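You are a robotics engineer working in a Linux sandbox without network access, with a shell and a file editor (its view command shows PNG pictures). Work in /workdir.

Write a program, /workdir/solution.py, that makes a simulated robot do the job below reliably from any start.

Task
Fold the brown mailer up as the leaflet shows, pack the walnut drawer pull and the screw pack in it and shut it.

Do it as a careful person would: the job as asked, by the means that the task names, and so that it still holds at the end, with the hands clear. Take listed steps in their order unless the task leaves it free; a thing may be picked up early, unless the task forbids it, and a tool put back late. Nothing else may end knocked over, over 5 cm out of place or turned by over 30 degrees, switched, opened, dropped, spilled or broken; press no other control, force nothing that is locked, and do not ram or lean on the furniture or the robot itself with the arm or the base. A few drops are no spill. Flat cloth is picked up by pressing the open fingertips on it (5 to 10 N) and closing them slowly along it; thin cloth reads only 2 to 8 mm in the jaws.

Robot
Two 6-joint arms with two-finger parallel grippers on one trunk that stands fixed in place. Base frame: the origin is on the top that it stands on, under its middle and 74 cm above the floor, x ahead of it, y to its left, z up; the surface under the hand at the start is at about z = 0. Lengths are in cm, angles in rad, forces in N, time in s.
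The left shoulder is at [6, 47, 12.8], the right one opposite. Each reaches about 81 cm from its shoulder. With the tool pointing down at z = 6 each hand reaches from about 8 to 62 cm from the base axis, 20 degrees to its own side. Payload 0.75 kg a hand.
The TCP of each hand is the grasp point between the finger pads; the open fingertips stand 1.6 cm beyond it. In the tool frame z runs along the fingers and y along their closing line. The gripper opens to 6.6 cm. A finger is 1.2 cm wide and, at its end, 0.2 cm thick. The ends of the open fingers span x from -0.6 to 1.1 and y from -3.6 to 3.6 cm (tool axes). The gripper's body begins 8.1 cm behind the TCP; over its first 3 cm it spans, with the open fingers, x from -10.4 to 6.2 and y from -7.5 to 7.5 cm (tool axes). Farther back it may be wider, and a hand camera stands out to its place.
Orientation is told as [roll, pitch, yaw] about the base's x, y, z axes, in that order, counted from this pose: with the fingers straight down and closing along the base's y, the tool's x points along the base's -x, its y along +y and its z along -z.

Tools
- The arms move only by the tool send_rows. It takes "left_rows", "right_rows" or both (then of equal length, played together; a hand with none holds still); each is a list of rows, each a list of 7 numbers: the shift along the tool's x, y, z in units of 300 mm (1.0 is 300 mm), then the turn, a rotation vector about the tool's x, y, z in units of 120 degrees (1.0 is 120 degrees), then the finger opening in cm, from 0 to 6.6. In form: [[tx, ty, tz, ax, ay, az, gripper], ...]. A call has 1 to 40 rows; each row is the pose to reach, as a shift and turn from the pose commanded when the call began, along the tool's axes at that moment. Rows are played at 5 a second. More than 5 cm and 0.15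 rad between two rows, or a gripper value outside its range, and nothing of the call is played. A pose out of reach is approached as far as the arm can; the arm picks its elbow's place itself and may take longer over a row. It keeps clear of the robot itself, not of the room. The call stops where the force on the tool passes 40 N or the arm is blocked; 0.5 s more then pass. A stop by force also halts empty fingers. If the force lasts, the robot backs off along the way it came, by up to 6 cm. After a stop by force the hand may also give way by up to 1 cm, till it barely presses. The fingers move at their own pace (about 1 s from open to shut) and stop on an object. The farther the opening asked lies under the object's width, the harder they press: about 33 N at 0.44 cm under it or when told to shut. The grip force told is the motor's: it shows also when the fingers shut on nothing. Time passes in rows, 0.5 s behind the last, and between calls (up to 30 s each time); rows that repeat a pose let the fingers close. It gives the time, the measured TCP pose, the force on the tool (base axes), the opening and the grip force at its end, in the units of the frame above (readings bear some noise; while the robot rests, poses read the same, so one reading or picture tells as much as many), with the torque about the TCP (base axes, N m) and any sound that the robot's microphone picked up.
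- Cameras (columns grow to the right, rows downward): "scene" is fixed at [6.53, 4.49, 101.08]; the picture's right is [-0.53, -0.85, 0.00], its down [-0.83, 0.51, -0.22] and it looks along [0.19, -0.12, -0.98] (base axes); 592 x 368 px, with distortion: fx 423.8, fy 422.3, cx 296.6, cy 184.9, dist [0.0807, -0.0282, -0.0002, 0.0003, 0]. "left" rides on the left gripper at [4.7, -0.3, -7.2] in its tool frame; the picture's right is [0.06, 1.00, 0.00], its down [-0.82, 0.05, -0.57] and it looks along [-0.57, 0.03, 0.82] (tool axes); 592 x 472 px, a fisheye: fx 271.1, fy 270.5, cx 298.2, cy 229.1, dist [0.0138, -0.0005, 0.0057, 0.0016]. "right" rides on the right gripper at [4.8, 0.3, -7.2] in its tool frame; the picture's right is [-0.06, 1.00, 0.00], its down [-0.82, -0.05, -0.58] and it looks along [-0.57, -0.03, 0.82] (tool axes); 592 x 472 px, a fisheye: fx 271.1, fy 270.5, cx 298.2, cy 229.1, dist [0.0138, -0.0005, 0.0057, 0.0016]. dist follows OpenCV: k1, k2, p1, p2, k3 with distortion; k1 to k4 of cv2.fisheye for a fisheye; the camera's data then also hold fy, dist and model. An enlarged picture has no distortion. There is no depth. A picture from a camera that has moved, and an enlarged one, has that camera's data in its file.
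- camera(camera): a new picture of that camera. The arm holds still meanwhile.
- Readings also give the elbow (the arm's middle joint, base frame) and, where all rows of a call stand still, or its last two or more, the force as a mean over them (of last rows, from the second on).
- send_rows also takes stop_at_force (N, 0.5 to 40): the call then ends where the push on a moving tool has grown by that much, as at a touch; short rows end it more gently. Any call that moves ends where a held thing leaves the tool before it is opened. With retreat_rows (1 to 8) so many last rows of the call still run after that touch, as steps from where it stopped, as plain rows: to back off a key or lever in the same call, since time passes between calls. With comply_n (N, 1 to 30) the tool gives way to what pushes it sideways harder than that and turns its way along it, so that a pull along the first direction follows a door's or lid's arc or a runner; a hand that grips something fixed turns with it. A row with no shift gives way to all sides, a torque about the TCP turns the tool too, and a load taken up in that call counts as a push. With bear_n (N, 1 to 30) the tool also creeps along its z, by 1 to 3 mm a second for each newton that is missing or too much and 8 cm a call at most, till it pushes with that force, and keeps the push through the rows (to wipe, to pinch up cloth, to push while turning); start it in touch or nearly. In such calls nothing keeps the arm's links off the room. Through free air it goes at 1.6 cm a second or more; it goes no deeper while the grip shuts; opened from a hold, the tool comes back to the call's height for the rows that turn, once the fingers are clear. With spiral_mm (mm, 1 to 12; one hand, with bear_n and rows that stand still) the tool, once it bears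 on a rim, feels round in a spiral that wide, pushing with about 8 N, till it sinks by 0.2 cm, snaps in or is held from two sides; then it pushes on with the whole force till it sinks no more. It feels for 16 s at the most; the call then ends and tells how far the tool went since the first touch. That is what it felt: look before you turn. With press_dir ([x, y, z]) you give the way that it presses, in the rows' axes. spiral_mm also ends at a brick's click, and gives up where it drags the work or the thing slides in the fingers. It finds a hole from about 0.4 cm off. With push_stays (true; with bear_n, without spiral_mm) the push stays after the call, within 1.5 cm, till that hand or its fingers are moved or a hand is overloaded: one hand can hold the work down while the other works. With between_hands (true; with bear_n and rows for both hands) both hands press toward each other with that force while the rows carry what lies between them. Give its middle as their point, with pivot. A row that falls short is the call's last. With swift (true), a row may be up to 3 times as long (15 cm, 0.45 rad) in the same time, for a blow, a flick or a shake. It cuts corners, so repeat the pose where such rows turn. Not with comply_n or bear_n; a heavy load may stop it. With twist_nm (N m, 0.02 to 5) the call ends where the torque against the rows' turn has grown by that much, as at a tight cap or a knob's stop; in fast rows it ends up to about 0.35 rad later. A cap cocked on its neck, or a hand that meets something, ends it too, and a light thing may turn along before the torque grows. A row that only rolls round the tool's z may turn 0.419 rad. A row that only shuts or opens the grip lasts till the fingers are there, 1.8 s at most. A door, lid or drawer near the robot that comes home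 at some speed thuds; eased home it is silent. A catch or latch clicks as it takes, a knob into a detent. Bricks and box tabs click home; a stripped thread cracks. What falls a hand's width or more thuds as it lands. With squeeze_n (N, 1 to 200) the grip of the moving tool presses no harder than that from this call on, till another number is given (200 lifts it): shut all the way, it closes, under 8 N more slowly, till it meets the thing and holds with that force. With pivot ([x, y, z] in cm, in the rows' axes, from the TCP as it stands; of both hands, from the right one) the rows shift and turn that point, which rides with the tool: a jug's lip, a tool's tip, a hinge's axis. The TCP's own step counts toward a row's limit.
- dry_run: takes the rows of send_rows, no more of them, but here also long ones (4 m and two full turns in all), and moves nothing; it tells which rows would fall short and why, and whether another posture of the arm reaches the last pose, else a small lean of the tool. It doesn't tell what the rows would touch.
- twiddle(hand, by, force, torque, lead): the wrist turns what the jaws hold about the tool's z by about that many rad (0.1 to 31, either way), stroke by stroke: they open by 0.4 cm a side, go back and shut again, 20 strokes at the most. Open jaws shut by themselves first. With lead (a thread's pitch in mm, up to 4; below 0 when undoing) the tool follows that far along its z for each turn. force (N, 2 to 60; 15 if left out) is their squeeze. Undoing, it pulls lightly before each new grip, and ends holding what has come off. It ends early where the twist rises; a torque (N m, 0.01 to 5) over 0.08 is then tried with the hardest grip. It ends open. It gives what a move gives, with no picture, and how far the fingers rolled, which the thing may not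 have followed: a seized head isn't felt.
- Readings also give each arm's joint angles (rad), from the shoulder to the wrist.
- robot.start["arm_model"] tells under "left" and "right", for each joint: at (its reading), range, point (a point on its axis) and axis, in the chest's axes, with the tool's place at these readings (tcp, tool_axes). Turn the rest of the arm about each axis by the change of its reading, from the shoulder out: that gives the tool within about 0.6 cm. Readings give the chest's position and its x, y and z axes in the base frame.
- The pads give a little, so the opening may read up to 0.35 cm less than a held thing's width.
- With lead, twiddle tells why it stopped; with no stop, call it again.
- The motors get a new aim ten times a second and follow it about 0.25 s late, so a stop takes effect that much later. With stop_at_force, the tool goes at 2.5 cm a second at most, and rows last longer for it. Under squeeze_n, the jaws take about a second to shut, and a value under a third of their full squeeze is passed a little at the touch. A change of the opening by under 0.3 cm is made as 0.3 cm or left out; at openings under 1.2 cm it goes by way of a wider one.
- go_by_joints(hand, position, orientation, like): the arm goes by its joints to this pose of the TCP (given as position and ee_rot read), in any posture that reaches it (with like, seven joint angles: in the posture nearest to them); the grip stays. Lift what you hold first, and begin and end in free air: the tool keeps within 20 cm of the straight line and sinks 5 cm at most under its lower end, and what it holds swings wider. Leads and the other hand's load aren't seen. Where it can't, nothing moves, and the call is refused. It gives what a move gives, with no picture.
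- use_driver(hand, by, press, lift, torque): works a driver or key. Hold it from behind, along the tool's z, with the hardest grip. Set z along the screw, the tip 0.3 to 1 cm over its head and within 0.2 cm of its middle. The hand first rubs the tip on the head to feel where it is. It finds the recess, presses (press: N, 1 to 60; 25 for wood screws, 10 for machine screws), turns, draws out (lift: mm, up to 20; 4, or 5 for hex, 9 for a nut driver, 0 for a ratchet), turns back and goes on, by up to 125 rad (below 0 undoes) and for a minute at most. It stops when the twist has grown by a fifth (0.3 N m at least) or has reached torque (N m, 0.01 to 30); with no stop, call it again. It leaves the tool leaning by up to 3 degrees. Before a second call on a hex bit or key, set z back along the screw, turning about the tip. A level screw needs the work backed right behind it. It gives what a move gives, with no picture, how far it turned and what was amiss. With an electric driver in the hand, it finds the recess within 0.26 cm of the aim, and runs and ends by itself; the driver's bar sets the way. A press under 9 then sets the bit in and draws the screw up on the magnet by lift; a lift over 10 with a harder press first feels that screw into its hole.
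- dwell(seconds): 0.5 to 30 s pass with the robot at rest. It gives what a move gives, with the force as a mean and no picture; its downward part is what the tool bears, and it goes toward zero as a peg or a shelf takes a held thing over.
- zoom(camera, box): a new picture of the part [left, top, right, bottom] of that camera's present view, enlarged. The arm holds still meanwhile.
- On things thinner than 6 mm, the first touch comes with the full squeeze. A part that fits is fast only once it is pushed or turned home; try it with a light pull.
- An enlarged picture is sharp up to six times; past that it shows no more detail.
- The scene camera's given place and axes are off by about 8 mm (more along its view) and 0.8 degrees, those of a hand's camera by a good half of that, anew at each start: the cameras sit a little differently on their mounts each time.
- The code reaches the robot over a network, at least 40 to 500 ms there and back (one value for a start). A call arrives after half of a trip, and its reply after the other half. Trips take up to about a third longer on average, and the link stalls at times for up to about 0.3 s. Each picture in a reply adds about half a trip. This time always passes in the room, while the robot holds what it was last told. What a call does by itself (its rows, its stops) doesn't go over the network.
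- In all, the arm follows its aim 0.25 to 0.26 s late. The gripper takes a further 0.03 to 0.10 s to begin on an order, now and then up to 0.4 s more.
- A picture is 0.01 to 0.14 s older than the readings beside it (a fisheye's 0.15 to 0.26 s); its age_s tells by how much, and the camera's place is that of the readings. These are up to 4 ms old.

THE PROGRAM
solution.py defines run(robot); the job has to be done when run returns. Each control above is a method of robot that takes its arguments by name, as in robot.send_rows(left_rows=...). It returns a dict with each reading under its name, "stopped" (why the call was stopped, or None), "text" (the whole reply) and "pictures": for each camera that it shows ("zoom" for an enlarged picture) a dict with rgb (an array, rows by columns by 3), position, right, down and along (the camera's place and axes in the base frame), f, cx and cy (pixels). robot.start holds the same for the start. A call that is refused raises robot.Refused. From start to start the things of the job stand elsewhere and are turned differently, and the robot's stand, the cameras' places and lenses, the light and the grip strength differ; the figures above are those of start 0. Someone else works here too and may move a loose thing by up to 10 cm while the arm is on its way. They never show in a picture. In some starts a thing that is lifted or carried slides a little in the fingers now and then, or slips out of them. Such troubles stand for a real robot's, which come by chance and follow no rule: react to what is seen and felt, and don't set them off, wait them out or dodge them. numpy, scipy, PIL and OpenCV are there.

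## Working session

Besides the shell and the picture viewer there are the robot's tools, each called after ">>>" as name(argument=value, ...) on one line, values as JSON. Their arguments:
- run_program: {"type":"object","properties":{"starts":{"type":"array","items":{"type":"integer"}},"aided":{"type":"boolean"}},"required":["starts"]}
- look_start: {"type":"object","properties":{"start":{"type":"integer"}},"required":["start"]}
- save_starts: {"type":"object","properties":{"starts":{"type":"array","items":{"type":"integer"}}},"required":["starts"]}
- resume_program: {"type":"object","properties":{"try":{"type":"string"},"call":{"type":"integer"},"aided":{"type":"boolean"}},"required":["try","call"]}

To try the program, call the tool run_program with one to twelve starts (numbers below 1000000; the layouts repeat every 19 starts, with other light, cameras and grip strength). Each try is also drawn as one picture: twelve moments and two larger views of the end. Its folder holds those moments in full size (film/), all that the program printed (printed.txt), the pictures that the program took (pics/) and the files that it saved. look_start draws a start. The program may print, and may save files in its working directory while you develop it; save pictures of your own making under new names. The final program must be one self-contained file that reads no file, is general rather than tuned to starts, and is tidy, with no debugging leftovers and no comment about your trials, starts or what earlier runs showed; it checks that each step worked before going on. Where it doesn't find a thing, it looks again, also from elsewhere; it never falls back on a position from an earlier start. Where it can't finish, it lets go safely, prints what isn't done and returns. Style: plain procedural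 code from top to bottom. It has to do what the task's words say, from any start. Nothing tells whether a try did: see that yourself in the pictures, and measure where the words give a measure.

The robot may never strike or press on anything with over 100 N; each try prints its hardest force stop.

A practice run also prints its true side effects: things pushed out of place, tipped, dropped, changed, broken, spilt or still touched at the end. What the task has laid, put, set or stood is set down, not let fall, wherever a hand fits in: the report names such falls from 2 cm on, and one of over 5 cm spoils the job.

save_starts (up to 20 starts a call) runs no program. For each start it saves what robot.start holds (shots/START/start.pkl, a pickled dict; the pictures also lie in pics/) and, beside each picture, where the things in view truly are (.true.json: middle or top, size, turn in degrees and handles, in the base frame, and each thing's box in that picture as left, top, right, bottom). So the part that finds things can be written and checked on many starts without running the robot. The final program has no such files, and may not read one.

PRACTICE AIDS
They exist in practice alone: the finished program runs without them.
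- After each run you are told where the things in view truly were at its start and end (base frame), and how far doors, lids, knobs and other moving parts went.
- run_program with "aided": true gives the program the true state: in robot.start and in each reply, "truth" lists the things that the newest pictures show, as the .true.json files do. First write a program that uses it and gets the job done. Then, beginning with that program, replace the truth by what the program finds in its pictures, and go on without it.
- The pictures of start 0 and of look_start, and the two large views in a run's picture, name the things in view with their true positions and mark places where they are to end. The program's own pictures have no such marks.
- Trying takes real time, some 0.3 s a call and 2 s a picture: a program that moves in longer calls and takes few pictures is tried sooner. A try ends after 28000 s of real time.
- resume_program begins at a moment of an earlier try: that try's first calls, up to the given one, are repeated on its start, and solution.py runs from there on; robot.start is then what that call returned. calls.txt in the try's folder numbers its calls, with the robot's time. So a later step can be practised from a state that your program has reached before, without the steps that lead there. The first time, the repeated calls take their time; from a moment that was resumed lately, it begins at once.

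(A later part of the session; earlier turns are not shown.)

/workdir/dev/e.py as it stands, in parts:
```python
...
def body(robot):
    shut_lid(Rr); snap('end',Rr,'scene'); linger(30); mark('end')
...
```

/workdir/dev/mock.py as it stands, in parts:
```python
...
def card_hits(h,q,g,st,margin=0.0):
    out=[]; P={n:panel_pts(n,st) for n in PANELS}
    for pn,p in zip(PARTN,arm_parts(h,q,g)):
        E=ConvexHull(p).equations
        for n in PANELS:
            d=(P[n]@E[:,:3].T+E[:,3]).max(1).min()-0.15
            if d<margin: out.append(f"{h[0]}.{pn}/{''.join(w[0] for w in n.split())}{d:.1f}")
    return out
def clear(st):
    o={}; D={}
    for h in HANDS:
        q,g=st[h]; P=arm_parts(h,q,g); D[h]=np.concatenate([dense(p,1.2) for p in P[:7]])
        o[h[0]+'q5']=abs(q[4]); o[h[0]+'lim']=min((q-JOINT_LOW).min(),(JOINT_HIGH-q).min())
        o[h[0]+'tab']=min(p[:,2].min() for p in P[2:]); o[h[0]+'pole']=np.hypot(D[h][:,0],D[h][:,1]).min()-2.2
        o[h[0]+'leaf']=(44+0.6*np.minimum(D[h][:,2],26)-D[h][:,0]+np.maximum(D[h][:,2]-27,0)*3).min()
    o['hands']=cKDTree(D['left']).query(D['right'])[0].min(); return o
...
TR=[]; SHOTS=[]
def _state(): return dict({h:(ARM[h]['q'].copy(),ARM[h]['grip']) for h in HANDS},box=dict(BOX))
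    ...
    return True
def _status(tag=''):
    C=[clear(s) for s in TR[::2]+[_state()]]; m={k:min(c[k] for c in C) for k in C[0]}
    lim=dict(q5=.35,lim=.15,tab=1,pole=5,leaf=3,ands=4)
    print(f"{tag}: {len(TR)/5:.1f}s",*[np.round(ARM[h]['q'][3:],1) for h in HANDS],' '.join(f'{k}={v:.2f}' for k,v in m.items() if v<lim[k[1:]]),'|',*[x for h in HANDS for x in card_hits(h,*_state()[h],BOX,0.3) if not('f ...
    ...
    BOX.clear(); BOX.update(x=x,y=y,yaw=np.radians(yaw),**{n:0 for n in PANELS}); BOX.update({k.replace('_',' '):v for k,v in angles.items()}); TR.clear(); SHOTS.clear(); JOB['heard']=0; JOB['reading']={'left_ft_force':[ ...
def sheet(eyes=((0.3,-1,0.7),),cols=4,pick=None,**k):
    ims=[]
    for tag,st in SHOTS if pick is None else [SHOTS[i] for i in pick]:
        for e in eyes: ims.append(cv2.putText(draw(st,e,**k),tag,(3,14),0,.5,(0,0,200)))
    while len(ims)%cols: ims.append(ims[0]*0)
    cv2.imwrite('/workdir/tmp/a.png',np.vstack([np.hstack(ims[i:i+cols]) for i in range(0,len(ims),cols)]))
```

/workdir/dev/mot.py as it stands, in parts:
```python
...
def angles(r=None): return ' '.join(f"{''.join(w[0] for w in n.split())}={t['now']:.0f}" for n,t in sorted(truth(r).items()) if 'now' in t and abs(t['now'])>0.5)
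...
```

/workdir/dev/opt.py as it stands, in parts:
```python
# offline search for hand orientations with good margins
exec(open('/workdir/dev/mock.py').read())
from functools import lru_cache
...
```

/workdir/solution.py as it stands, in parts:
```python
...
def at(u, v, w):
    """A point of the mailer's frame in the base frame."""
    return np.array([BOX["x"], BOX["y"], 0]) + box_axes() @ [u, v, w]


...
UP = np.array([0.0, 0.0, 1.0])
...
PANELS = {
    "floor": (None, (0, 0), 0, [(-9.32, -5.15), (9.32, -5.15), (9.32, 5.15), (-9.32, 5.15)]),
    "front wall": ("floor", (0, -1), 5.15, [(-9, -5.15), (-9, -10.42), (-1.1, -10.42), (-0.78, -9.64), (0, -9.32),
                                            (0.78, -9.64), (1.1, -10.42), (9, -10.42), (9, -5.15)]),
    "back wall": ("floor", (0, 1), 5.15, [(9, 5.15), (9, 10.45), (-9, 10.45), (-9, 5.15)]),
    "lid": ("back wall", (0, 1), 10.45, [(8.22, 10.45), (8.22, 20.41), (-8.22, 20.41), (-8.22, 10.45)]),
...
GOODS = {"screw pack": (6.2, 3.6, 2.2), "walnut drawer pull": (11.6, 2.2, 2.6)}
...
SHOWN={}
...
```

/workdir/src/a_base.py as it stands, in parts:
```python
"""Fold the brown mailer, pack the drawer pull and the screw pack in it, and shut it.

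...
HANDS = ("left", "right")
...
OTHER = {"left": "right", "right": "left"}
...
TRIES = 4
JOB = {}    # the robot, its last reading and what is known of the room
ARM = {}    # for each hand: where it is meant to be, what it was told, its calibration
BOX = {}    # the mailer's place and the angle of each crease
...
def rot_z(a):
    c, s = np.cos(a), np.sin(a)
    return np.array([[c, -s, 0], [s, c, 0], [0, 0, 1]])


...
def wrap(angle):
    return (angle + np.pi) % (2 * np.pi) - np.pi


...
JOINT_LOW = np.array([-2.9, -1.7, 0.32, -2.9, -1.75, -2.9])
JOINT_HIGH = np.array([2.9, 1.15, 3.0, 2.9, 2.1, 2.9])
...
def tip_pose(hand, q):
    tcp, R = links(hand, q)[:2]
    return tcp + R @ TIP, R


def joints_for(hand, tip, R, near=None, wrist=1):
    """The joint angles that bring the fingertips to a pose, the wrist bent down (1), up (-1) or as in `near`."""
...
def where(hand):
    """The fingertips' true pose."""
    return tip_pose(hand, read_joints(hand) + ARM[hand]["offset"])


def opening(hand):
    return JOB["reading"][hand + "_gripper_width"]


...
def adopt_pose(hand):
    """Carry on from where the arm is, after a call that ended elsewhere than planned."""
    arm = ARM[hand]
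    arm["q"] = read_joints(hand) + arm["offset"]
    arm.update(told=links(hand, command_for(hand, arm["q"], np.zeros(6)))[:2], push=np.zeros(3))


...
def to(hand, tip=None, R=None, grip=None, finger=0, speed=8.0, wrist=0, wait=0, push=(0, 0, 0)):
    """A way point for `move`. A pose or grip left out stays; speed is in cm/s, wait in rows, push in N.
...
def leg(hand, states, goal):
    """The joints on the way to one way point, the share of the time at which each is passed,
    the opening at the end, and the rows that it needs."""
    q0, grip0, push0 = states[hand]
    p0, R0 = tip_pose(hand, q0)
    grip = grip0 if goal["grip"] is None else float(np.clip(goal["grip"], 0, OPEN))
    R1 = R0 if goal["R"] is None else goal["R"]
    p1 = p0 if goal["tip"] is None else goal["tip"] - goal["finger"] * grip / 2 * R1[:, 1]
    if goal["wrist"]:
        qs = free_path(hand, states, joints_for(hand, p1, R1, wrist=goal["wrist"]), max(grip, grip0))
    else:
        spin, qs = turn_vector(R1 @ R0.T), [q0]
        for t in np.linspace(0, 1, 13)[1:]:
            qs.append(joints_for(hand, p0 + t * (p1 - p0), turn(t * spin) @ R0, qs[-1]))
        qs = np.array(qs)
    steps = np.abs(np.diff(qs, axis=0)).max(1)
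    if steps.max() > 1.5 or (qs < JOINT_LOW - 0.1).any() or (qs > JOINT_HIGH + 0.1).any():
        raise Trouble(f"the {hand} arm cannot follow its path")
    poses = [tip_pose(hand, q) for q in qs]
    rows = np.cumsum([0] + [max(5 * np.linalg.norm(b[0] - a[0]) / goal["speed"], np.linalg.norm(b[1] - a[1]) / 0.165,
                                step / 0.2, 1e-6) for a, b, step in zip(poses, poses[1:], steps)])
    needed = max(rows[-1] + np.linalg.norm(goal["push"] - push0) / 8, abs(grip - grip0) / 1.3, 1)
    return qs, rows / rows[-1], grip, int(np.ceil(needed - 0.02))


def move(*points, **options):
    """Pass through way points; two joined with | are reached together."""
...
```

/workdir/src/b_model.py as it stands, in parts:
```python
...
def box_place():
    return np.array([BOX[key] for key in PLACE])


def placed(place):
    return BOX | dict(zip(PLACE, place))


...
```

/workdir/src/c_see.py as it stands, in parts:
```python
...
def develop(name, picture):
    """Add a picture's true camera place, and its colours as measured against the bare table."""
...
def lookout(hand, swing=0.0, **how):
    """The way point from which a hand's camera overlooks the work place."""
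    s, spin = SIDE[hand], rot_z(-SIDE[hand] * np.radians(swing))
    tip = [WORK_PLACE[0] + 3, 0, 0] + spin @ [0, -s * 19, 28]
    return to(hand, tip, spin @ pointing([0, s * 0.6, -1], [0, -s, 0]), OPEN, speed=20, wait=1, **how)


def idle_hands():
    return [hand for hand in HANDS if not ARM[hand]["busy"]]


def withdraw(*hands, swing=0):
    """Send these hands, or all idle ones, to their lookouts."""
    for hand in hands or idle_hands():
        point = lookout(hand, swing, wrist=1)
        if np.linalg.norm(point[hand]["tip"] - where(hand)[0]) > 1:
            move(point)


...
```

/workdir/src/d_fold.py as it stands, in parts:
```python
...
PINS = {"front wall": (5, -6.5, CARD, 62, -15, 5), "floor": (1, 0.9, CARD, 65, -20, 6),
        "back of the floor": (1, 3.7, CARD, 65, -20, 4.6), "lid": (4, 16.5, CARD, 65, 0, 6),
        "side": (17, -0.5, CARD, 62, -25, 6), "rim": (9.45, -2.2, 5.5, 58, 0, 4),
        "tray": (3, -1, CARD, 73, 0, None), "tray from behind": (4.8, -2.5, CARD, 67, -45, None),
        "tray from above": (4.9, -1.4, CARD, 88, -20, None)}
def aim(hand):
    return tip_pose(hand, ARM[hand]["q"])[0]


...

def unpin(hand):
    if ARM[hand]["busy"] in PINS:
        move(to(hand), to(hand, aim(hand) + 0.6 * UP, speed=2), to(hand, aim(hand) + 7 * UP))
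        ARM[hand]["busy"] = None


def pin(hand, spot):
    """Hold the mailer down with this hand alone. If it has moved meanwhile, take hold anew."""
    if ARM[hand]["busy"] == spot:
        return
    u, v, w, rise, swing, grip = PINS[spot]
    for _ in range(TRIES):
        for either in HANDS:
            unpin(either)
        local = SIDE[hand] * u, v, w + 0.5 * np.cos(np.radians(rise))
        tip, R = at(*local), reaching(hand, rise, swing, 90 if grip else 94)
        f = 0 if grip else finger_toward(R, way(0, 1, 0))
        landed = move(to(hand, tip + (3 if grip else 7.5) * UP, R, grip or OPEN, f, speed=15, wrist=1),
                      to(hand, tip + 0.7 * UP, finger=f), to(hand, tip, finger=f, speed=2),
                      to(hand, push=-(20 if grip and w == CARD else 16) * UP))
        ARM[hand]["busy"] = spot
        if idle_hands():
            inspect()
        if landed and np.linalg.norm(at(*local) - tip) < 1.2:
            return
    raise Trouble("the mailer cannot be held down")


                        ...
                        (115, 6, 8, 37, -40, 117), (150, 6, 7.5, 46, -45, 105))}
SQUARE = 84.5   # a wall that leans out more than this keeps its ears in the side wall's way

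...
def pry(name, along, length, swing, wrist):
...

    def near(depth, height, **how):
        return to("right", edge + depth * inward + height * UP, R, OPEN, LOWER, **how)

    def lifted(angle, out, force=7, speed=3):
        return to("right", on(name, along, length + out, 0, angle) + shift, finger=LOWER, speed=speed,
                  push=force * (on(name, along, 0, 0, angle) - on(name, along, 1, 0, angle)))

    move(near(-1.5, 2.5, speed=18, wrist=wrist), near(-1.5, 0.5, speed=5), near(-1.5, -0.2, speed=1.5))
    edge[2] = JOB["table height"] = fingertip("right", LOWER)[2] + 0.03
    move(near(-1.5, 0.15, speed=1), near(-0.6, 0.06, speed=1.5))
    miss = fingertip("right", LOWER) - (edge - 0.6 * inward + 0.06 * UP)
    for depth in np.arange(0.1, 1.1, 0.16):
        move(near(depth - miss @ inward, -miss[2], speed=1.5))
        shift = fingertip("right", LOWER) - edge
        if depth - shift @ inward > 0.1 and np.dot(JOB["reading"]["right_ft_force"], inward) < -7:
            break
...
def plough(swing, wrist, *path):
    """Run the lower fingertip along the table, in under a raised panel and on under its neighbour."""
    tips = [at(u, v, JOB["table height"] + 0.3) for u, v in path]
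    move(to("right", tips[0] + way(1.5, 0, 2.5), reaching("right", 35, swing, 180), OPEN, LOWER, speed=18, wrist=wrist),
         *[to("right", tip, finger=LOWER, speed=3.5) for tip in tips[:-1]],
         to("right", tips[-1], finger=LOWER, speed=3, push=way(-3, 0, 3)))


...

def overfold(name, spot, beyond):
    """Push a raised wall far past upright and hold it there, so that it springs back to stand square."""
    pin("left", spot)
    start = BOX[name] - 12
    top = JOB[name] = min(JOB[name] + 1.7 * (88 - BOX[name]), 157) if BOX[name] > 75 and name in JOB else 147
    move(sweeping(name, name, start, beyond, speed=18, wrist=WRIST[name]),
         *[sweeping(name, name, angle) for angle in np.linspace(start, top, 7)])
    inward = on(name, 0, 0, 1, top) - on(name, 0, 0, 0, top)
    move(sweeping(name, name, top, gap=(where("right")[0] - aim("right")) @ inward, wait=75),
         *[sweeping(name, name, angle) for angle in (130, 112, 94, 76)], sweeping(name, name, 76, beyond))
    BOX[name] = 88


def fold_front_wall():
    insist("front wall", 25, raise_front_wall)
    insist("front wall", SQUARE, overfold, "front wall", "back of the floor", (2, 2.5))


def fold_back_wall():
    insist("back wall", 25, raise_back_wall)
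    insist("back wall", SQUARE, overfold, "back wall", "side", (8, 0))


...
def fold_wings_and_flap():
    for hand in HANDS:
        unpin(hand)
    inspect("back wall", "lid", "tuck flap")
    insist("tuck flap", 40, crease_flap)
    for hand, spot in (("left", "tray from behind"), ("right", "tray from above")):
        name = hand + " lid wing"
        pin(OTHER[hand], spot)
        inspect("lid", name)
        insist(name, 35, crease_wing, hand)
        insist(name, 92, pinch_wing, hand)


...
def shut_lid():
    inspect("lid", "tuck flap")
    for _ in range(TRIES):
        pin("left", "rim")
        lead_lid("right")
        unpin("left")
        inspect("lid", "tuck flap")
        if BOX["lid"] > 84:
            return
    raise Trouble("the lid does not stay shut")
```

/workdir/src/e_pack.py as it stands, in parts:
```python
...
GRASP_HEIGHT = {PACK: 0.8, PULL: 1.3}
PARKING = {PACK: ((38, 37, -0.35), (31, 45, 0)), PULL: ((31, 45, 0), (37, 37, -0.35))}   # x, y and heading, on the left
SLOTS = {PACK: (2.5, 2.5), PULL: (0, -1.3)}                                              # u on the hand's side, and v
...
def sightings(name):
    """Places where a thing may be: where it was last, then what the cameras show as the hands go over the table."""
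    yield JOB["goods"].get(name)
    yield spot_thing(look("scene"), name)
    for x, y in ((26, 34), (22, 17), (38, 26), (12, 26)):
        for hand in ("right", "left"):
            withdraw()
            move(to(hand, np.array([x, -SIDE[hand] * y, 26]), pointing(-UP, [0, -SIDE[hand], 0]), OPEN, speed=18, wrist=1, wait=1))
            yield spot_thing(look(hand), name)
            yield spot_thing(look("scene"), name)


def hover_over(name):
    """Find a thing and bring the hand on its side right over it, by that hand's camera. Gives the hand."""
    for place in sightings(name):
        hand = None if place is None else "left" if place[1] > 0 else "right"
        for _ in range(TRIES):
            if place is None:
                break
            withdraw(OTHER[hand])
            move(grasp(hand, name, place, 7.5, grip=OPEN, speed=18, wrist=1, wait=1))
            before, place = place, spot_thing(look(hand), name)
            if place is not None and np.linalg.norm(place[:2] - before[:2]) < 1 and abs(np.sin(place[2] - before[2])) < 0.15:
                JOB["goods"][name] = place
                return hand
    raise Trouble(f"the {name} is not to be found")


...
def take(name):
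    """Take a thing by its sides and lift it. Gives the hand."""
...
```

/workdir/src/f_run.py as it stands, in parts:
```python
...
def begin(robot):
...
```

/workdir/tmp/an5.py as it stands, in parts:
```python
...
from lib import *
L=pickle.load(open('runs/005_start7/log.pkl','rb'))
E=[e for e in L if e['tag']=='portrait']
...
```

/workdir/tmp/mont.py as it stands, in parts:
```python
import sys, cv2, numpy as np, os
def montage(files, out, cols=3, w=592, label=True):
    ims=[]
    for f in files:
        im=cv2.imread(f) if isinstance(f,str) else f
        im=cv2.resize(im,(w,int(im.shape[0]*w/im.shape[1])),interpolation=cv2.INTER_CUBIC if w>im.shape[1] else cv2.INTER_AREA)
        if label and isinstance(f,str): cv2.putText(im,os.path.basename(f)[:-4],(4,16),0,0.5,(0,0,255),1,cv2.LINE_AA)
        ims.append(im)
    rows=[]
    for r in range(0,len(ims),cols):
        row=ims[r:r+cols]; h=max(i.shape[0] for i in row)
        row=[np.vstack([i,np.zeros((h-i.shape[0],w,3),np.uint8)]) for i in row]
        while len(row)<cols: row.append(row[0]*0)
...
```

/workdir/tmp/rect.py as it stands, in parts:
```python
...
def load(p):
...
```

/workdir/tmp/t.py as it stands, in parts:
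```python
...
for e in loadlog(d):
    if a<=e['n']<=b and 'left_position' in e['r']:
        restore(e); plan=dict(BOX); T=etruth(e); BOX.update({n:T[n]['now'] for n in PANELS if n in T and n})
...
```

```bash
cd /workdir; python3 - <<'E'
p='/workdir/src/d_fold.py'; s=open(p).read()
s=s.replace('''SQUARE = 84.5 ''','''LOWER = -1      # the finger that is the lower one in these postures
SQUARE = 84.5 ''')
s=s.replace('def overfold(name, spot, beyond):','def overfold(name, spot, beyond, wrist):').replace('wrist=WRIST[name]','wrist=wrist')
s=s.replace('(2, 2.5))','(2, 2.5), -1)').replace('"side", (8, 0))','"side", (8, 0), 1)').replace('JOB["table height"] + 0.3)','JOB["table height"] + 0.27)')
open(p,'w').write(s)
E
cat > dev/harness.py <<'E'

# ---------------- development harness
import pickle, json, time, sys, os, copy, traceback
np.set_printoptions(precision=2,suppress=True,linewidth=200)
MOCK=False; ASSIST=True; SHOWN={}; KNOWN={}
def box_axes(): return rot_z(BOX['yaw'])
def short(n): return ''.join(w[0] for w in n.split())
def say(*a,both=True):
    for fn in('trace.txt','notes.txt')[:1+both]:
        with open(fn,'a') as f: print(*a,file=f)
class Spy:
    def __init__(s,robot,n=0): s.robot=robot; s.start=robot.start; s.Refused=robot.Refused; s.n=n; s.log=[]; s.tag=''; s.note(robot.start)
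    def note(s,r):
        for t in r.get('truth') or []: KNOWN[t['name'].replace('brown mailer','').strip()]=dict(t,n=s.n)
    def __getattr__(s,name):
        def f(**kw):
            r=getattr(s.robot,name)(**kw); s.n+=1; s.note(r)
            if name in('send_rows','go_by_joints'): s.moved=s.n
            ex=[l for l in r['text'].split('\n') if not l.startswith(('left_','right_','chest','clock','left joints','right joints','taken','stops so far')) and 'of its own' not in l]
            if ex: say('  !',s.n,' / '.join(ex).replace('; the commanded pose is now the measured one',''),both='left the tool' not in r['text'] or any(a['busy'] in GOODS for a in ARM.values()))
            e=dict(n=s.n,name=name,kw={k:v for k,v in kw.items() if 'rows' not in k},r={k:v for k,v in r.items() if k not in('pictures','text')},ARM=copy.deepcopy(ARM),BOX=dict(BOX),JOB={k:copy.deepcopy(v) for k,v in JOB.items() if k not in('robot','cameras','surveys','reading')},reading={k:v for k,v in JOB['reading'].items() if k not in('pictures','text','truth','arm_model')},tag=s.tag)
            for k,p in (r.get('pictures') or {}).items():
                os.makedirs('p',exist_ok=True); p['file']=fn=f"p/{s.n:03d}_{kw['camera']}.png"; cv2.imwrite(fn,p['rgb'][...,::-1]); e['pic']={a:b for a,b in p.items() if a!='rgb'}
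            with open('log.pkl','ab') as fh: pickle.dump(e,fh)
            return r
        return f
def fresh(): return {n:t for n,t in KNOWN.items() if t['n']>=JOB['robot'].__dict__.get('moved',0)}
def local(p): return box_axes().T@(p-at(0,0,0))
def stamp(): return f"[{JOB['robot'].n} {JOB['reading']['clock']:.0f}s]"
def status(tag='',both=False):
    T=fresh(); m=T.get('')
    s=' '.join(f"{short(n)}={t['now']:.0f}" for n,t in sorted(T.items()) if 'now' in t and abs(t['now']-SHOWN.get(n,0))>1.5 and not SHOWN.update({n:t['now']}))
    say(stamp(),tag+':',s,(f"| {m['centre'][0]},{m['centre'][1]},{m['yaw']:.0f}"+(f" t{m['tilt']}" if m['tilt'] else '') if m else ''),'|',*[f"{h[0]}{np.round(10*box_axes().T@(where(h)[0]-aim(h))).astype(int)}"+(f"g{opening(h):.2f}" if abs(opening(h)-ARM[h]['grip'])>0.15 else '') for h in HANDS],both=both)
def mark(tag):
    n=JOB['robot'].n; SHOWN.clear(); status('MARK '+tag,True)
    slim=lambda c:{k:(v[:1,:1].repeat(1,0) if False else v) for k,v in c.items() if k not in('light','warm','tint','card','hue')}
    j={k:v for k,v in JOB.items() if k not in('robot',)}; j['cameras']={k:slim(c) for k,c in j['cameras'].items()}
    j['surveys']=[(p,[({k:v for k,v in slim(c).items() if k!='rgb'},e,w) for c,e,w in vs]) for p,vs in j['surveys']]
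    pickle.dump((n,ARM,BOX,j,KNOWN),open(f'state_{n}.pkl','wb'))
def true_box(T):
    st={n:T[n]['now'] for n in PANELS if n in T}; m=T.get('')
    if m: st.update(x=m['centre'][0],y=m['centre'][1],yaw=np.radians(m['yaw']))
    return st
def caller(k=2):
    f=sys._getframe(k)
    while f.f_code.co_name in('let_off','insist','_inspect'): f=f.f_back
    return f.f_code.co_name
def instrument():
    G=globals(); move0,inspect0,fit0,survey0,spot0,trace0=move,inspect,fit_box,survey,spot_thing,trace_blank
    def _move(*a,**k):
        r=move0(*a,**k); status(caller()); return r
    def _fit(cameras,names):
        before=dict(BOX); t=time.process_time(); r=fit0(cameras,names)
        with open('fits.pkl','ab') as fh: pickle.dump(dict(n=JOB['robot'].n,before=before,after=dict(BOX),names=names,ok=r,files=[c['file'] for c in cameras],fresh=true_box(fresh()),known=true_box(KNOWN),shift=JOB.get('shift')),fh)
        if not r: say(stamp(),'FIT FAILED',names)
        return r
    def _inspect(*names):
        inspect0(*names); T=true_box(fresh()); K=true_box(KNOWN); out=[]; flag=False
        if 'x' in T:
            d=box_place()-[T[k] for k in PLACE]-JOB.get('shift',0); d[2]=np.degrees(wrap(d[2])); out.append(f"d{np.round(d*[10,10,1]).astype(int)}")
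            if np.hypot(*d[:2])>0.35 or abs(d[2])>2:
                flag=True; out.append('BAD')
                if ASSIST: BOX.update(placed(np.array([T[k] for k in PLACE])+JOB.get('shift',0)))
        for n in names:
            out.append(f"{short(n)}={BOX[n]:.0f}"+(f"/{K[n]:.0f}{'' if n in T else '?'}" if n in K else ''))
            if n in T and abs(BOX[n]-T[n])>(25 if 'top' in n or 'inner' in n else 3 if 'wall' in n or abs(T[n])<20 else 6):
                out.append('BAD')
                if ASSIST: BOX[n]=T[n]
        say(stamp(),'see',caller(),*out,*([] if K else [np.round(box_place()*[1,1,57.3],1)]),both=bool(names) or flag)
    def _survey():
        survey0(); T=true_box(KNOWN)
        if 'x' in T: JOB['shift']=(box_place()-[T[k] for k in PLACE])*[1,1,0]
        say(stamp(),'survey',np.round(box_place()*[1,1,57.3],1),'shift',JOB.get('shift'),'views',len(JOB['surveys'][-1][1]))
        say(*[np.round(1000*ARM[h]['offset']) for h in HANDS],both=False)
    def _spot(camera,name):
        p=spot0(camera,name); t=KNOWN.get(name)
        say(stamp(),'spot',name[-4:],camera['name'],None if p is None else np.round(p*[1,1,57.3],1),*([t['centre'],t['yaw'],t['tilt']] if t else []),both=p is None or (t is not None and np.linalg.norm(p[:2]-t['centre'][:2])>1.2)); return p
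    G.update(move=_move,inspect=_inspect,fit_box=_fit,survey=_survey,spot_thing=_spot)
def steps(first=0,last=99):
    for k,(words,step,*args) in list(enumerate(STEPS))[JOB.get('done',first):last]:
        step(*args); JOB['done']=k+1; mark(f'{k+1} {words[-14:]}')
def start_dev(robot,body,resume=None):
    spy=Spy(robot); instrument()
    try:
        if resume:
            n,a,b,j,k=pickle.load(open(resume,'rb')); spy.n=n; ARM.update(a); BOX.update(b); JOB.update(j); JOB['robot']=spy; KNOWN.update(k)
        else: begin(spy)
        body()
    except Exception:
        say(stamp() if JOB else '',' < '.join(f.name for f in traceback.extract_tb(sys.exc_info()[2])[:2:-1]),repr(sys.exc_info()[1])); say(traceback.format_exc(),both=False); mark('fail')
E
cat > dev/off.py <<'E'
# offline access to the program's functions
import glob,sys
sys.path.insert(0,'/workdir/tmp')
for _f in sorted(glob.glob('/workdir/src/*.py'))+['/workdir/dev/harness.py']: exec(compile(open(_f).read(),_f,'exec'))
from mont import montage
def rundir(d): return glob.glob(f'/workdir/runs/{int(d):03d}_*')[0]
def restore(e):
    ARM.clear(); ARM.update(copy.deepcopy(e['ARM'])); BOX.clear(); BOX.update(copy.deepcopy(e['BOX'])); JOB.update(copy.deepcopy(e['JOB'])); JOB['reading']=e['r'] if 'left_position' in e['r'] else e['reading']
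def loadall(fn):
    out=[]
    with open(fn,'rb') as f:
        while f.peek(1): out.append(pickle.load(f))
    return out
def loadlog(d): return loadall(rundir(d)+'/log.pkl')
def loadcam(d,e):
    restore(e); p=dict(e['pic']); p['rgb']=cv2.imread(f"{rundir(d)}/{p['file']}")[...,::-1].copy(); return develop(e['kw']['camera'],p)
def etruth(e): return {t['name'].replace('brown mailer','').strip():t for t in e['r'].get('truth',[])}
E
python3 - <<'E'
p='/workdir/dev/mock.py'; s=open(p).read()
old=s[s.index("def _status"):s.index("def sheet")]
new='''CLOCK=[0]; QUIET=[True]
def _status(tag=''):
    C=[clear(s) for s in TR[::3]+[_state()]]; m={k:min(c[k] for c in C) for k in C[0]}
    lim=dict(q5=-1,lim=.05,tab=.8,pole=2.8,leaf=2,ands=2.5); CLOCK[0]+=len(TR)/5+1
    bad=[f'{k}={v:.2f}' for k,v in m.items() if v<lim[k[1:]]]+[x for h in HANDS for x in card_hits(h,*_state()[h],BOX,0.3) if 'fin' not in x]
    if bad or not QUIET[0]: print(f"{tag}: {len(TR)/5:.1f}s",*[np.round(ARM[h]['q'][3:],1) for h in HANDS],*bad)
    TR.clear()
_move0=move
def _mmove(*a,**k):
    r=_move0(*a,**k); _status(caller()); return r
THINGS={}
def _opening(h):
    g=ARM[h]['grip']; return 2.2 if g==0 else g
def _spot(c,n): return JOB['goods'].get(n,THINGS[n])
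def mock(x,y,yaw,**angles):
    G=globals(); G.update(play=_play,move=_mmove,mark=lambda t:print('--',t,round(CLOCK[0])),say=print,where=lambda h:tip_pose(h,ARM[h]['q']),opening=_opening,snap=lambda tag,*c:SHOTS.append((tag,_state())),jump=lambda h,q:ARM[h].update(q=q),
        look=lambda n:dict(name=n),look_closely=lambda n,p:dict(name=n),fit_box=lambda c,n:True,find_box=lambda *a:None,trace_blank=lambda c:1,view_weight=lambda *a:0,calibrate=lambda s:True,spot_thing=_spot,MOCK=True)
    BOX.clear(); BOX.update(x=x,y=y,yaw=np.radians(yaw),**{n:0 for n in PANELS}); BOX.update({k.replace('_',' '):v for k,v in angles.items()}); TR.clear(); SHOTS.clear(); JOB.clear(); JOB.update(heard=0,goods={},surveys=[]); JOB['reading']={'left_ft_force':[0,0,0],'right_ft_force':[0,0,0]}; CLOCK[0]=0
    for h in HANDS: g=lookout(h)[h]; ARM[h]=dict(offset=np.zeros(6),way=np.zeros(6),grip=6.6,push=np.zeros(3),q=joints_for(h,g['tip'],g['R']),busy=None)
def mock_start(i):
    T={t['name']:t for f in glob.glob(f'/workdir/shots/{i}/pics/*.true.json') for t in json.load(open(f))['things']}
    m=T['brown mailer']; mock(*m['centre'][:2],m['yaw'])
    for n in GOODS: THINGS[n]=np.r_[T[n]['centre'][:2],np.radians(T[n]['yaw'])]
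    JOB['reading']=pickle.load(open(f'/workdir/shots/{i}/start.pkl','rb'))
    for h in HANDS: adopt_pose(h)
'''
open(p,'w').write(s.replace(old,new))
E
cat > tmp/m.py <<'E'
exec(open('/workdir/dev/mock.py').read())
mock_start(int(sys.argv[1])); steps(0,int(sys.argv[2]) if len(sys.argv)>2 else 99)
E
time python3 tmp/m.py 7
```

```text
-- 1 ind the mailer 21
put: 2.8s [-0.4  1.3  0.7] [ 0.   0.9 -0. ] rleaf=1.78
put: 2.8s [-0.4  1.3  0.7] [-0.   1.1 -0. ] rleaf=1.78
-- 2 he goods aside 66
-- 3 r to its place 100
raise_front_wall: 5.8s [-0.5  0.7  1.1] [ 0.5 -0.5  1.3] hands=2.38
overfold: 13.4s [-0.5  0.7  1.2] [ 1.3 -0.5  1. ] hands=2.11
overfold: 17.6s [-0.5  0.7  1.2] [ 1.1 -0.8  1.2] hands=2.11
-- 4 the front wall 210
-- 5  the back wall 313
-- 6 ld in the ears 392
roll_over: 1.4s [-0.5  0.8  1.5] [-0.   1.2 -1.8] hands=2.48
roll_over: 1.6s [-0.5  0.8  1.5] [-0.1  1.3 -1.8] hands=2.35
roll_over: 1.6s [-0.5  0.8  1.5] [-0.1  1.3 -1.8] hands=2.35
-- 7 ight side wall 471
roll_over: 1.4s [0.  1.2 1.8] [ 0.5  0.8 -1.5] hands=2.48
roll_over: 1.6s [0.1 1.3 1.8] [ 0.5  0.8 -1.5] hands=2.35
roll_over: 1.6s [0.1 1.3 1.8] [ 0.5  0.8 -1.5] hands=2.35
-- 8 left side wall 551
pin: 3.8s [-0.   1.   0.5] [ 0.5  1.  -1.3] hands=0.55
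-- 9 wings and flap 670
take: 3.0s [-0.4  1.3  0.7] [-0.   0.9 -0. ] rleaf=1.75
-- 10 the screw pack 699
-- 11 he drawer pull 724
-- 12 shut the lid 765
real	0m13.551s
user	0m13.637s
sys	0m0.104s
```

```bash
cd /workdir; python3 - <<'E'
p='/workdir/src/d_fold.py'; s=open(p).read()
s=s.replace('''def unpin(hand):
    if ARM[hand]["busy"] in PINS:
        move(to(hand), to(hand, aim(hand) + 0.6 * UP, speed=2), to(hand, aim(hand) + 7 * UP))
        ARM[hand]["busy"] = None
''','''def unpin():
    for hand in HANDS:
        if ARM[hand]["busy"] in PINS:
            move(to(hand), to(hand, aim(hand) + 0.6 * UP, speed=2), to(hand, aim(hand) + 7 * UP))
            ARM[hand]["busy"] = None
''')
s=s.replace('''        for either in HANDS:
            unpin(either)
        local''','''        unpin()
        withdraw(but=hand)
        local''')
s=s.replace('''    for either in HANDS:
        unpin(either)
''','''    unpin()
''').replace('''    for hand in HANDS:
        unpin(hand)
''','''    unpin()
''').replace('unpin("left")','unpin()')
open(p,'w').write(s)
p='/workdir/src/c_see.py'; s=open(p).read()
s=s.replace('''def withdraw(*hands, swing=0):
    """Send these hands, or all idle ones, to their lookouts."""
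    for hand in hands or idle_hands():
        point = lookout(hand, swing, wrist=1)
        if np''','''def withdraw(but=None, swing=0):
    """Send the idle hands to their lookouts."""
    for hand in idle_hands():
        point = lookout(hand, swing, wrist=1)
        if hand != but and np''')
open(p,'w').write(s)
p='/workdir/src/e_pack.py'; s=open(p).read()
s=s.replace('withdraw(OTHER[hand])','withdraw(but=hand)').replace('''            withdraw()
            move(to(hand, np.array([x''','''            withdraw(but=hand)
            move(to(hand, np.array([x''').replace('''    for _ in range(TRIES):
        for hand in HANDS:
            unpin(hand)
        hand = take(name)
        s,''','''    unpin()
    for _ in range(TRIES):
        hand = take(name)
        s,''')
s=s.replace('((38, 37, -0.35), (31','((37, 37, -0.35), (31')
open(p,'w').write(s)
p='/workdir/src/f_run.py'; s=open(p).read()
s=s.replace('''    for hand in HANDS:
        name = ARM''','''    unpin()
    for hand in HANDS:
        name = ARM''').replace('''        unpin(hand)
''','')
open(p,'w').write(s)
E
cat > tmp/m2.py <<'E'
exec(open('/workdir/dev/mock.py').read())
for i in range(19):
    print('start',i); mock_start(i); mark=lambda t:None
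    try: steps(0,3)
    except Trouble as e: print('  TROUBLE',e,[f.name for f in traceback.extract_tb(sys.exc_info()[2])])
E
time python3 tmp/m2.py 2>&1 | sed 's/\[[^]]*\]//g' | tr '\n' ';' | sed 's/start/\nstart/g'
```

```text
start 0;take: 3.0s   rleaf=-0.30;take: 0.6s   rleaf=0.50;
start 1;hover_over: 2.4s   rleaf=0.60;hover_over: 2.6s   rleaf=0.60;take: 3.0s   rleaf=-3.90;take: 0.6s   rleaf=-3.10;put: 3.2s   rleaf=-0.94;
start 2;
start 3;
start 4;
start 5;
start 6;
start 7;
start 8;take: 3.0s   rleaf=0.54;take: 0.6s   rleaf=1.34;
start 9;take: 3.0s   rleaf=-1.35;take: 0.6s   rleaf=0.29;
start 10;take: 3.0s   rleaf=0.00;take: 0.6s   rleaf=0.80;
start 11;take: 3.0s   rleaf=-1.57;take: 0.6s   rleaf=0.36;
start 12;
start 13;
start 14;
start 15;
start 16;
start 17;  TROUBLE the left arm cannot follow its path ;
start 18;
real	0m33.219s
user	0m33.215s
sys	0m0.169s
```

```bash
cd /workdir; cat > tmp/q.py <<'E'
exec(open('/workdir/dev/mock.py').read())
mock_start(17); print(ARM['left']['q'],JOB['reading']['left_ee_rot'],[j['range'] for j in JOB['reading']['arm_model']['left']['joints']] if 'joints' in JOB['reading']['arm_model']['left'] else JOB['reading']['arm_model']['left'])
try: steps(0,3)
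except Trouble: traceback.print_exc(); tb=sys.exc_info()[2]
while tb.tb_next: tb=tb.tb_next
print(tb.tb_frame.f_locals['qs'][::4])
E
python3 tmp/q.py 2>&1 | grep -v '~\|\^'
```

```text
Traceback (most recent call last):
  File "/workdir/tmp/q.py", line 3, in <module>
    try: steps(0,3)
  File "/workdir/dev/harness.py", line 81, in steps
    step(*args); JOB['done']=k+1; mark(f'{k+1} {words[-14:]}')
  File "/workdir/src/f_run.py", line 14, in find_blank
    move(lookout("left") | lookout("right"))
  File "<string>", line 75, in _mmove
  File "/workdir/src/a_base.py", line 276, in move
    legs = {h: leg(h, {k: track[-1] for k, track in tracks.items()}, goal) for h, goal in point.items()}
  File "/workdir/src/a_base.py", line 264, in leg
    raise Trouble(f"the {hand} arm cannot follow its path")
Trouble: the left arm cannot follow its path
[-1.13  0.92  0.2  -0.    2.06 -1.13] [0.028, 0.014, -0.005] {'at': [1.13342, 0.92101, 0.0, 0.19146, 0.00087, 2.06001, 1.12731], 'range': [[-3.05433, 3.05433], [-1.81514, 1.22173], [0.0, 0.0], [0.03491, 3.10669], [-3.05433, 3.05433], [-1.8326, 2.19911], [-3.05433, 3.05433]], 'point': [[6.0, 47.0, -4.8], [6.0, 47.0, 0.0], [6.0, 47.0, 0.0], [17.64, 22.1, 13.41], [25.24, 5.85, 22.26], [29.04, -2.27, 26.68], [28.9, -1.98, 16.21]], 'axis': [[0.0, 0.0, -1.0], [0.9059, 0.4236, 0.0], [0.0, 0.0, 0.0], [0.9059, 0.4236, 0.0], [-0.3799, 0.8124, -0.4423], [0.906, 0.4232, -0.0009], [0.0139, -0.0277, 0.9995]], 'slides': [False, False, False, False, False, False, False], 'tcp': [28.77, -1.72, 6.72], 'tool_axes': [[-0.9999, 0.0055, 0.0133], [0.0058, 0.9996, 0.0277], [-0.0131, 0.0277, -0.9995]]}
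[[-1.13  0.92  0.2  -0.    2.06 -1.13]
 [-1.13  0.24  1.27  0.02  1.46 -0.62]
 [-1.06 -0.14  1.66 -0.09  1.26 -0.01]
 [-0.85 -0.43  1.86 -0.36  1.3   0.74]]
```

```bash
cd /workdir; python3 - <<'E'
p='/workdir/src/a_base.py'; s=open(p).read()
s=s.replace('''    if steps.max() > 1.5 or (qs < JOINT_LOW - 0.1).any() or (qs > JOINT_HIGH + 0.1).any():''','''    if steps.max() > 1.5 or (qs < np.minimum(JOINT_LOW, q0) - 0.1).any() or (qs > np.maximum(JOINT_HIGH, q0) + 0.1).any():''')
open(p,'w').write(s)
E
echo "def run(robot): start_dev(robot,steps)" > dev/full.py; ./mk dev/full.py
cat > see <<'E'
#!/bin/bash
# see RUN... : notes of runs
cd /workdir; for r in "$@"; do d=$(ls -d runs/$(printf %03d $((10#$r)))_*); echo "== $d"; cut -c1-${W:-170} $d/notes.txt | tail -${N:-200}; done
E
```

```text
(no output)
```

>>> run_program(starts=[7,3], aided=true)

```text
start 7: the program ran to its end; ended at 497 s after 228 calls; force stops 1, the hardest at 40 N; side effects: order box left inner is still touched; picture: runs/045_start7/film.png
truly, at the start (base frame, cm): brown mailer middle [22.4, 2.1, 0.2], turned -79.0 degrees; walnut drawer pull middle [21.8, -26.9, 1.3], turned -45.0 degrees; brown mailer inside top [22.8, 2.2, 0.3], turned -79.0 degrees; screw pack middle [35.0, -23.5, 1.1], turned -108.0 degrees; brown mailer lid middle [37.6, 4.9, 0.2], turned to -0.0 degrees (shut 90.0, open 0.0); brown mailer back wall middle [30.1, 3.5, 0.2], turned to -0.0 degrees (shut 90.0, open 0.0); brown mailer right lid wing middle [39.5, -5.0, 0.2], turned to 0.0 degrees (shut 90.0, open 0.0); brown mailer right back ear middle [32.0, -7.5, 0.2], turned to 0.0 degrees (shut 90.0, open 0.0); brown mailer tuck flap middle [44.7, 6.3, 0.2], turned to -0.0 degrees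 (shut 90.0, open 0.0); brown mailer left lid wing middle [35.8, 14.9, 0.2], turned to 0.0 degrees (shut 90.0, open 0.0); brown mailer left back ear middle [27.9, 14.5, 0.2], turned to 0.0 degrees (shut 90.0, open 0.0); brown mailer right outer wall middle [24.6, -9.7, 0.2], turned to -0.0 degrees (shut 90.0, open 0.0); brown mailer right wall top middle [25.2, -12.7, 0.2], turned to -0.0 degrees (shut 90.0, open 0.0); brown mailer left outer wall middle [20.2, 13.9, 0.2], turned to -0.0 degrees (shut 90.0, open 0.0); brown mailer right inner wall middle [25.7, -15.5, 0.2], turned to 0.0 degrees (shut 90.0, open 0.0); mailer leaflet middle [61.2, 6.6, 13.3], turned -93.0 degrees
truly, at the end (base frame, cm): brown mailer middle [18.8, 1.6, 0.2], turned -83.0 degrees; walnut drawer pull middle [30.7, -45.1, 1.3], turned 179.0 degrees; brown mailer inside top [19.2, 1.6, 0.3], turned -83.0 degrees; brown mailer left inner wall middle [16.7, 19.4, 0.2], turned to 0.0 degrees (shut 90.0, open 0.0); brown mailer left wall top middle [17.1, 16.5, 0.2], turned to -0.0 degrees (shut 90.0, open 0.0); brown mailer left outer wall middle [17.4, 13.5, 0.2], turned to -0.0 degrees (shut 90.0, open 0.0); brown mailer left back ear middle [23.1, 13.4, 2.6], turned to -1.4 degrees (shut 90.0, open 0.0); brown mailer left front ear middle [11.4, 11.8, 2.6], turned to -24.4 degrees (shut 90.0, open 0.0); brown mailer left lid wing middle [24.3, 12.4, 10.4], turned to 1.1 degrees (shut 90.0, open 0.0); brown mailer front wall middle [13.6, 1.0, 2.8], turned to 87.1 degrees (shut 90.0, open 0.0); brown mailer back wall middle [24.4, 2.3, 2.8], turned to 80.7 degrees (shut 90.0, open 0.0); brown mailer lid middle [25.5, 2.4, 10.3], turned to 1.1 degrees (shut 90.0, open 0.0); brown mailer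 right lid wing middle [27.3, -7.5, 10.3], turned to -19.3 degrees (shut 90.0, open 0.0); brown mailer tuck flap middle [26.5, 2.5, 17.5], turned to 0.2 degrees (shut 90.0, open 0.0); brown mailer right front ear middle [14.2, -10.1, 2.6], turned to -19.2 degrees (shut 90.0, open 0.0); brown mailer right back ear middle [25.7, -8.9, 2.6], turned to -1.4 degrees (shut 90.0, open 0.0)
truly, parts that move: brown mailer lid turns from 90 (shut) to 0 (open) degrees: -0 at the start, -12 to 7.6 on the way, 1.1 at the end; brown mailer back wall turns from 90 (shut) to 0 (open) degrees: -0 at the start, -0.2 to 123.6 on the way, 80.7 at the end; brown mailer right lid wing turns from 90 (shut) to 0 (open) degrees: 0 at the start, -43.3 to 37.1 on the way, -19.3 at the end; brown mailer right back ear turns from 90 (shut) to 0 (open) degrees: 0 at the start, -15.8 to 0.1 on the way, -1.4 at the end; brown mailer tuck flap turns from 90 (shut) to 0 (open) degrees: -0 at the start, -0 to 0.3 on the way, 0.2 at the end; brown mailer left lid wing turns from 90 (shut) to 0 (open) degrees: 0 at the start, 0 to 1.4 on the way, 1.1 at the end; brown mailer left back ear turns from 90 (shut) to 0 (open) degrees: 0 at the start, -15.8 to 1.3 on the way, -1.4 at the end; brown mailer right outer wall turns from 90 (shut) to 0 (open) degrees: -0 at the start, -0.1 to 0.1 on the way, 0.1 at the end

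start 3: the program ran to its end; ended at 463 s after 220 calls; force stops 1, the hardest at 40 N; side effects: order box is still touched; picture: runs/045_start3/film.png
truly, at the start (base frame, cm): brown mailer middle [23.6, 1.2, 0.2], turned 66.0 degrees; walnut drawer pull middle [20.6, 32.7, 1.3], turned 167.0 degrees; brown mailer inside top [23.2, 1.3, 0.3], turned 66.0 degrees; screw pack middle [26.6, 24.1, 1.1], turned 159.0 degrees; brown mailer right inner wall middle [30.7, 17.6, 0.2], turned to 0.0 degrees (shut 90.0, open 0.0); brown mailer right wall top middle [29.6, 14.9, 0.2], turned to -0.0 degrees (shut 90.0, open 0.0); brown mailer right outer wall middle [28.4, 12.2, 0.2], turned to -0.0 degrees (shut 90.0, open 0.0); brown mailer right back ear middle [21.1, 14.5, 0.2], turned to 0.0 degrees (shut 90.0, open 0.0); brown mailer right front ear middle [35.1, 8.4, 0.2], turned to -0.0 degrees (shut 90.0, open 0.0); brown mailer left front ear middle [26.1, -12.2, 0.2], turned to -0.0 degrees (shut 90.0, open 0.0); brown mailer right lid wing middle [13.4, 16.6, 0.2], turned to 0.0 degrees (shut 90.0, open 0.0); brown mailer left inner wall middle [16.5, -15.2, 0.2], turned to -0.0 degrees (shut 90.0, open 0.0)
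truly, at the end (base frame, cm): brown mailer middle [24.9, 6.1, 0.2], turned -19.0 degrees; walnut drawer pull middle [30.7, 45.5, 1.3], turned -180.0 degrees; brown mailer inside top [25.0, 6.5, 0.3], turned -19.0 degrees; screw pack middle [36.9, 37.6, 1.1], turned 160.0 degrees; brown mailer front wall middle [22.8, 0.0, 2.5], turned to 60.7 degrees (shut 90.0, open 0.0); brown mailer left front ear middle [12.2, 3.7, 2.4], turned to 0.2 degrees (shut 90.0, open 0.0); brown mailer left outer wall middle [13.6, 10.0, 0.2], turned to 0.2 degrees (shut 90.0, open 0.0); brown mailer back wall middle [27.4, 13.5, 0.2], turned to 0.3 degrees (shut 90.0, open 0.0); brown mailer right front ear middle [33.5, -3.4, 2.5], turned to 4.8 degrees (shut 90.0, open 0.0); brown mailer left wall top middle [10.7, 11.0, 0.2], turned to -0.0 degrees (shut 90.0, open 0.0); brown mailer right outer wall middle [36.3, 2.2, 0.2], turned to 0.0 degrees (shut 90.0, open 0.0); brown mailer left back ear middle [16.8, 17.0, 0.2], turned to 1.1 degrees (shut 90.0, open 0.0); brown mailer left inner wall middle [8.0, 11.9, 0.2], turned to 0.0 degrees (shut 90.0, open 0.0); brown mailer right wall top middle [39.1, 1.3, 0.2], turned to 0.7 degrees (shut 90.0, open 0.0); brown mailer right back ear middle [38.0, 9.7, 0.2], turned to 0.5 degrees (shut 90.0, open 0.0); brown mailer lid middle [29.9, 20.7, 0.2], turned to 0.1 degrees (shut 90.0, open 0.0)
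truly, parts that move: brown mailer right inner wall turns from 90 (shut) to 0 (open) degrees: 0 at the start, 0 to 0 on the way, -0 at the end; brown mailer right wall top turns from 90 (shut) to 0 (open) degrees: -0 at the start, -0 to 1.4 on the way, 0.7 at the end; brown mailer right outer wall turns from 90 (shut) to 0 (open) degrees: -0 at the start, -0.7 to 0.1 on the way, 0 at the end; brown mailer right back ear turns from 90 (shut) to 0 (open) degrees: 0 at the start, 0 to 0.6 on the way, 0.5 at the end; brown mailer right front ear turns from 90 (shut) to 0 (open) degrees: -0 at the start, -0 to 33.2 on the way, 4.8 at the end; brown mailer left front ear turns from 90 (shut) to 0 (open) degrees: -0 at the start, -0 to 0.5 on the way, 0.2 at the end; brown mailer right lid wing turns from 90 (shut) to 0 (open) degrees: 0 at the start, 0 to 0.7 on the way, 0.6 at the end; brown mailer left inner wall turns from 90 (shut) to 0 (open) degrees: -0 at the start, -0 to -0 on the way, 0 at the end
```

```bash
cd /workdir; ./see 45 46
```

```text
== runs/045_start3
runs/045_start7
[23 24s] survey [ 22.7   2.1 -79.4] shift [ 0.32  0.02 -0.  ] views 13
[23 24s] MARK 1 ind the mailer:  | 22.4,2.1,-79 | l[ 0 -1  0] r[ 0 -1  0]
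[24 24s] spot pack scene None [35.0, -23.5, 1.1] -108.0 0
[44 72s] MARK 2 he goods aside:  | 22.4,2.1,-79 | l[-2 -3 -1] r[ 1 -1 -1]
[80 119s] survey [ 18.1   0.1 -87.7] shift [0.37 0.03 0.  ] views 13
[80 119s] MARK 3 r to its place:  | 17.7,0.1,-88 | l[0 0 0] r[0 0 0]
[97 151s] see raise_front_wall d[0 0 0] rfe=11/9
[111 187s] see raise_front_wall d[0 0 0] fw=38/37 rfe=4/4
[113 187s] see fold_front_wall d[0 0 0] fw=38/37
[129 240s] see fold_front_wall d[0 1 0] fw=84/85
[140 280s] see fold_front_wall d[0 0 0] fw=89/90
[140 280s] MARK 4 the front wall: fw=90 lfe=-25 rfe=-25 | 17.6,0.5,-88 | l[-3  0 -1] r[ 1 -1  0]
[153 303s] see raise_back_wall d[0 0 0] rlw=11/10
[161 334s] see raise_back_wall d[0 0 0] bw=44/42 rlw=16/16?
[163 334s] see fold_back_wall d[0 0 0] bw=44/42
[175 379s] see fold_back_wall d[-1  0  0] bw=83/83
  ! 177 stopped in row 4 (right hand): the force on the tool passed its limit at 40 N (the readings are from after the stop)
[180 392s] see fold_back_wall d[ 0  1 -1] bw=85/84
[180 392s] MARK 5  the back wall: bw=84 fw=90 lfe=-24 rfe=-24 rlw=-19 | 16.3,1.7,-91 | l[0 0 1] r[-3  0  0]
[189 418s] see fold_ears d[ 2  1 -1] rfe=-20/-19
[198 442s] FIT FAILED ('right front ear',)
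[202 442s] see fold_ears d[ 1  0 -1] rfe=-20/-19
[211 470s] FIT FAILED ('right front ear',)
[215 470s] see fold_ears d[ 0  0 -1] rfe=-20/-19?
[224 494s] FIT FAILED ('right front ear',)
[228 494s] see fold_ears d[1 0 0] rfe=-20/-19
[228 494s] insist Trouble('the right front ear does not stay folded')
[228 494s] MARK fail: bw=81 fw=87 lfe=-24 rfe=-19 rlw=-19 | 18.8,1.6,-83 | l[1 0 1] r[0 0 0]
== cut: runs/045_start3: Is a directory
ls: cannot access 'runs/046_*': No such file or directory
cut: /notes.txt: No such file or directory
```

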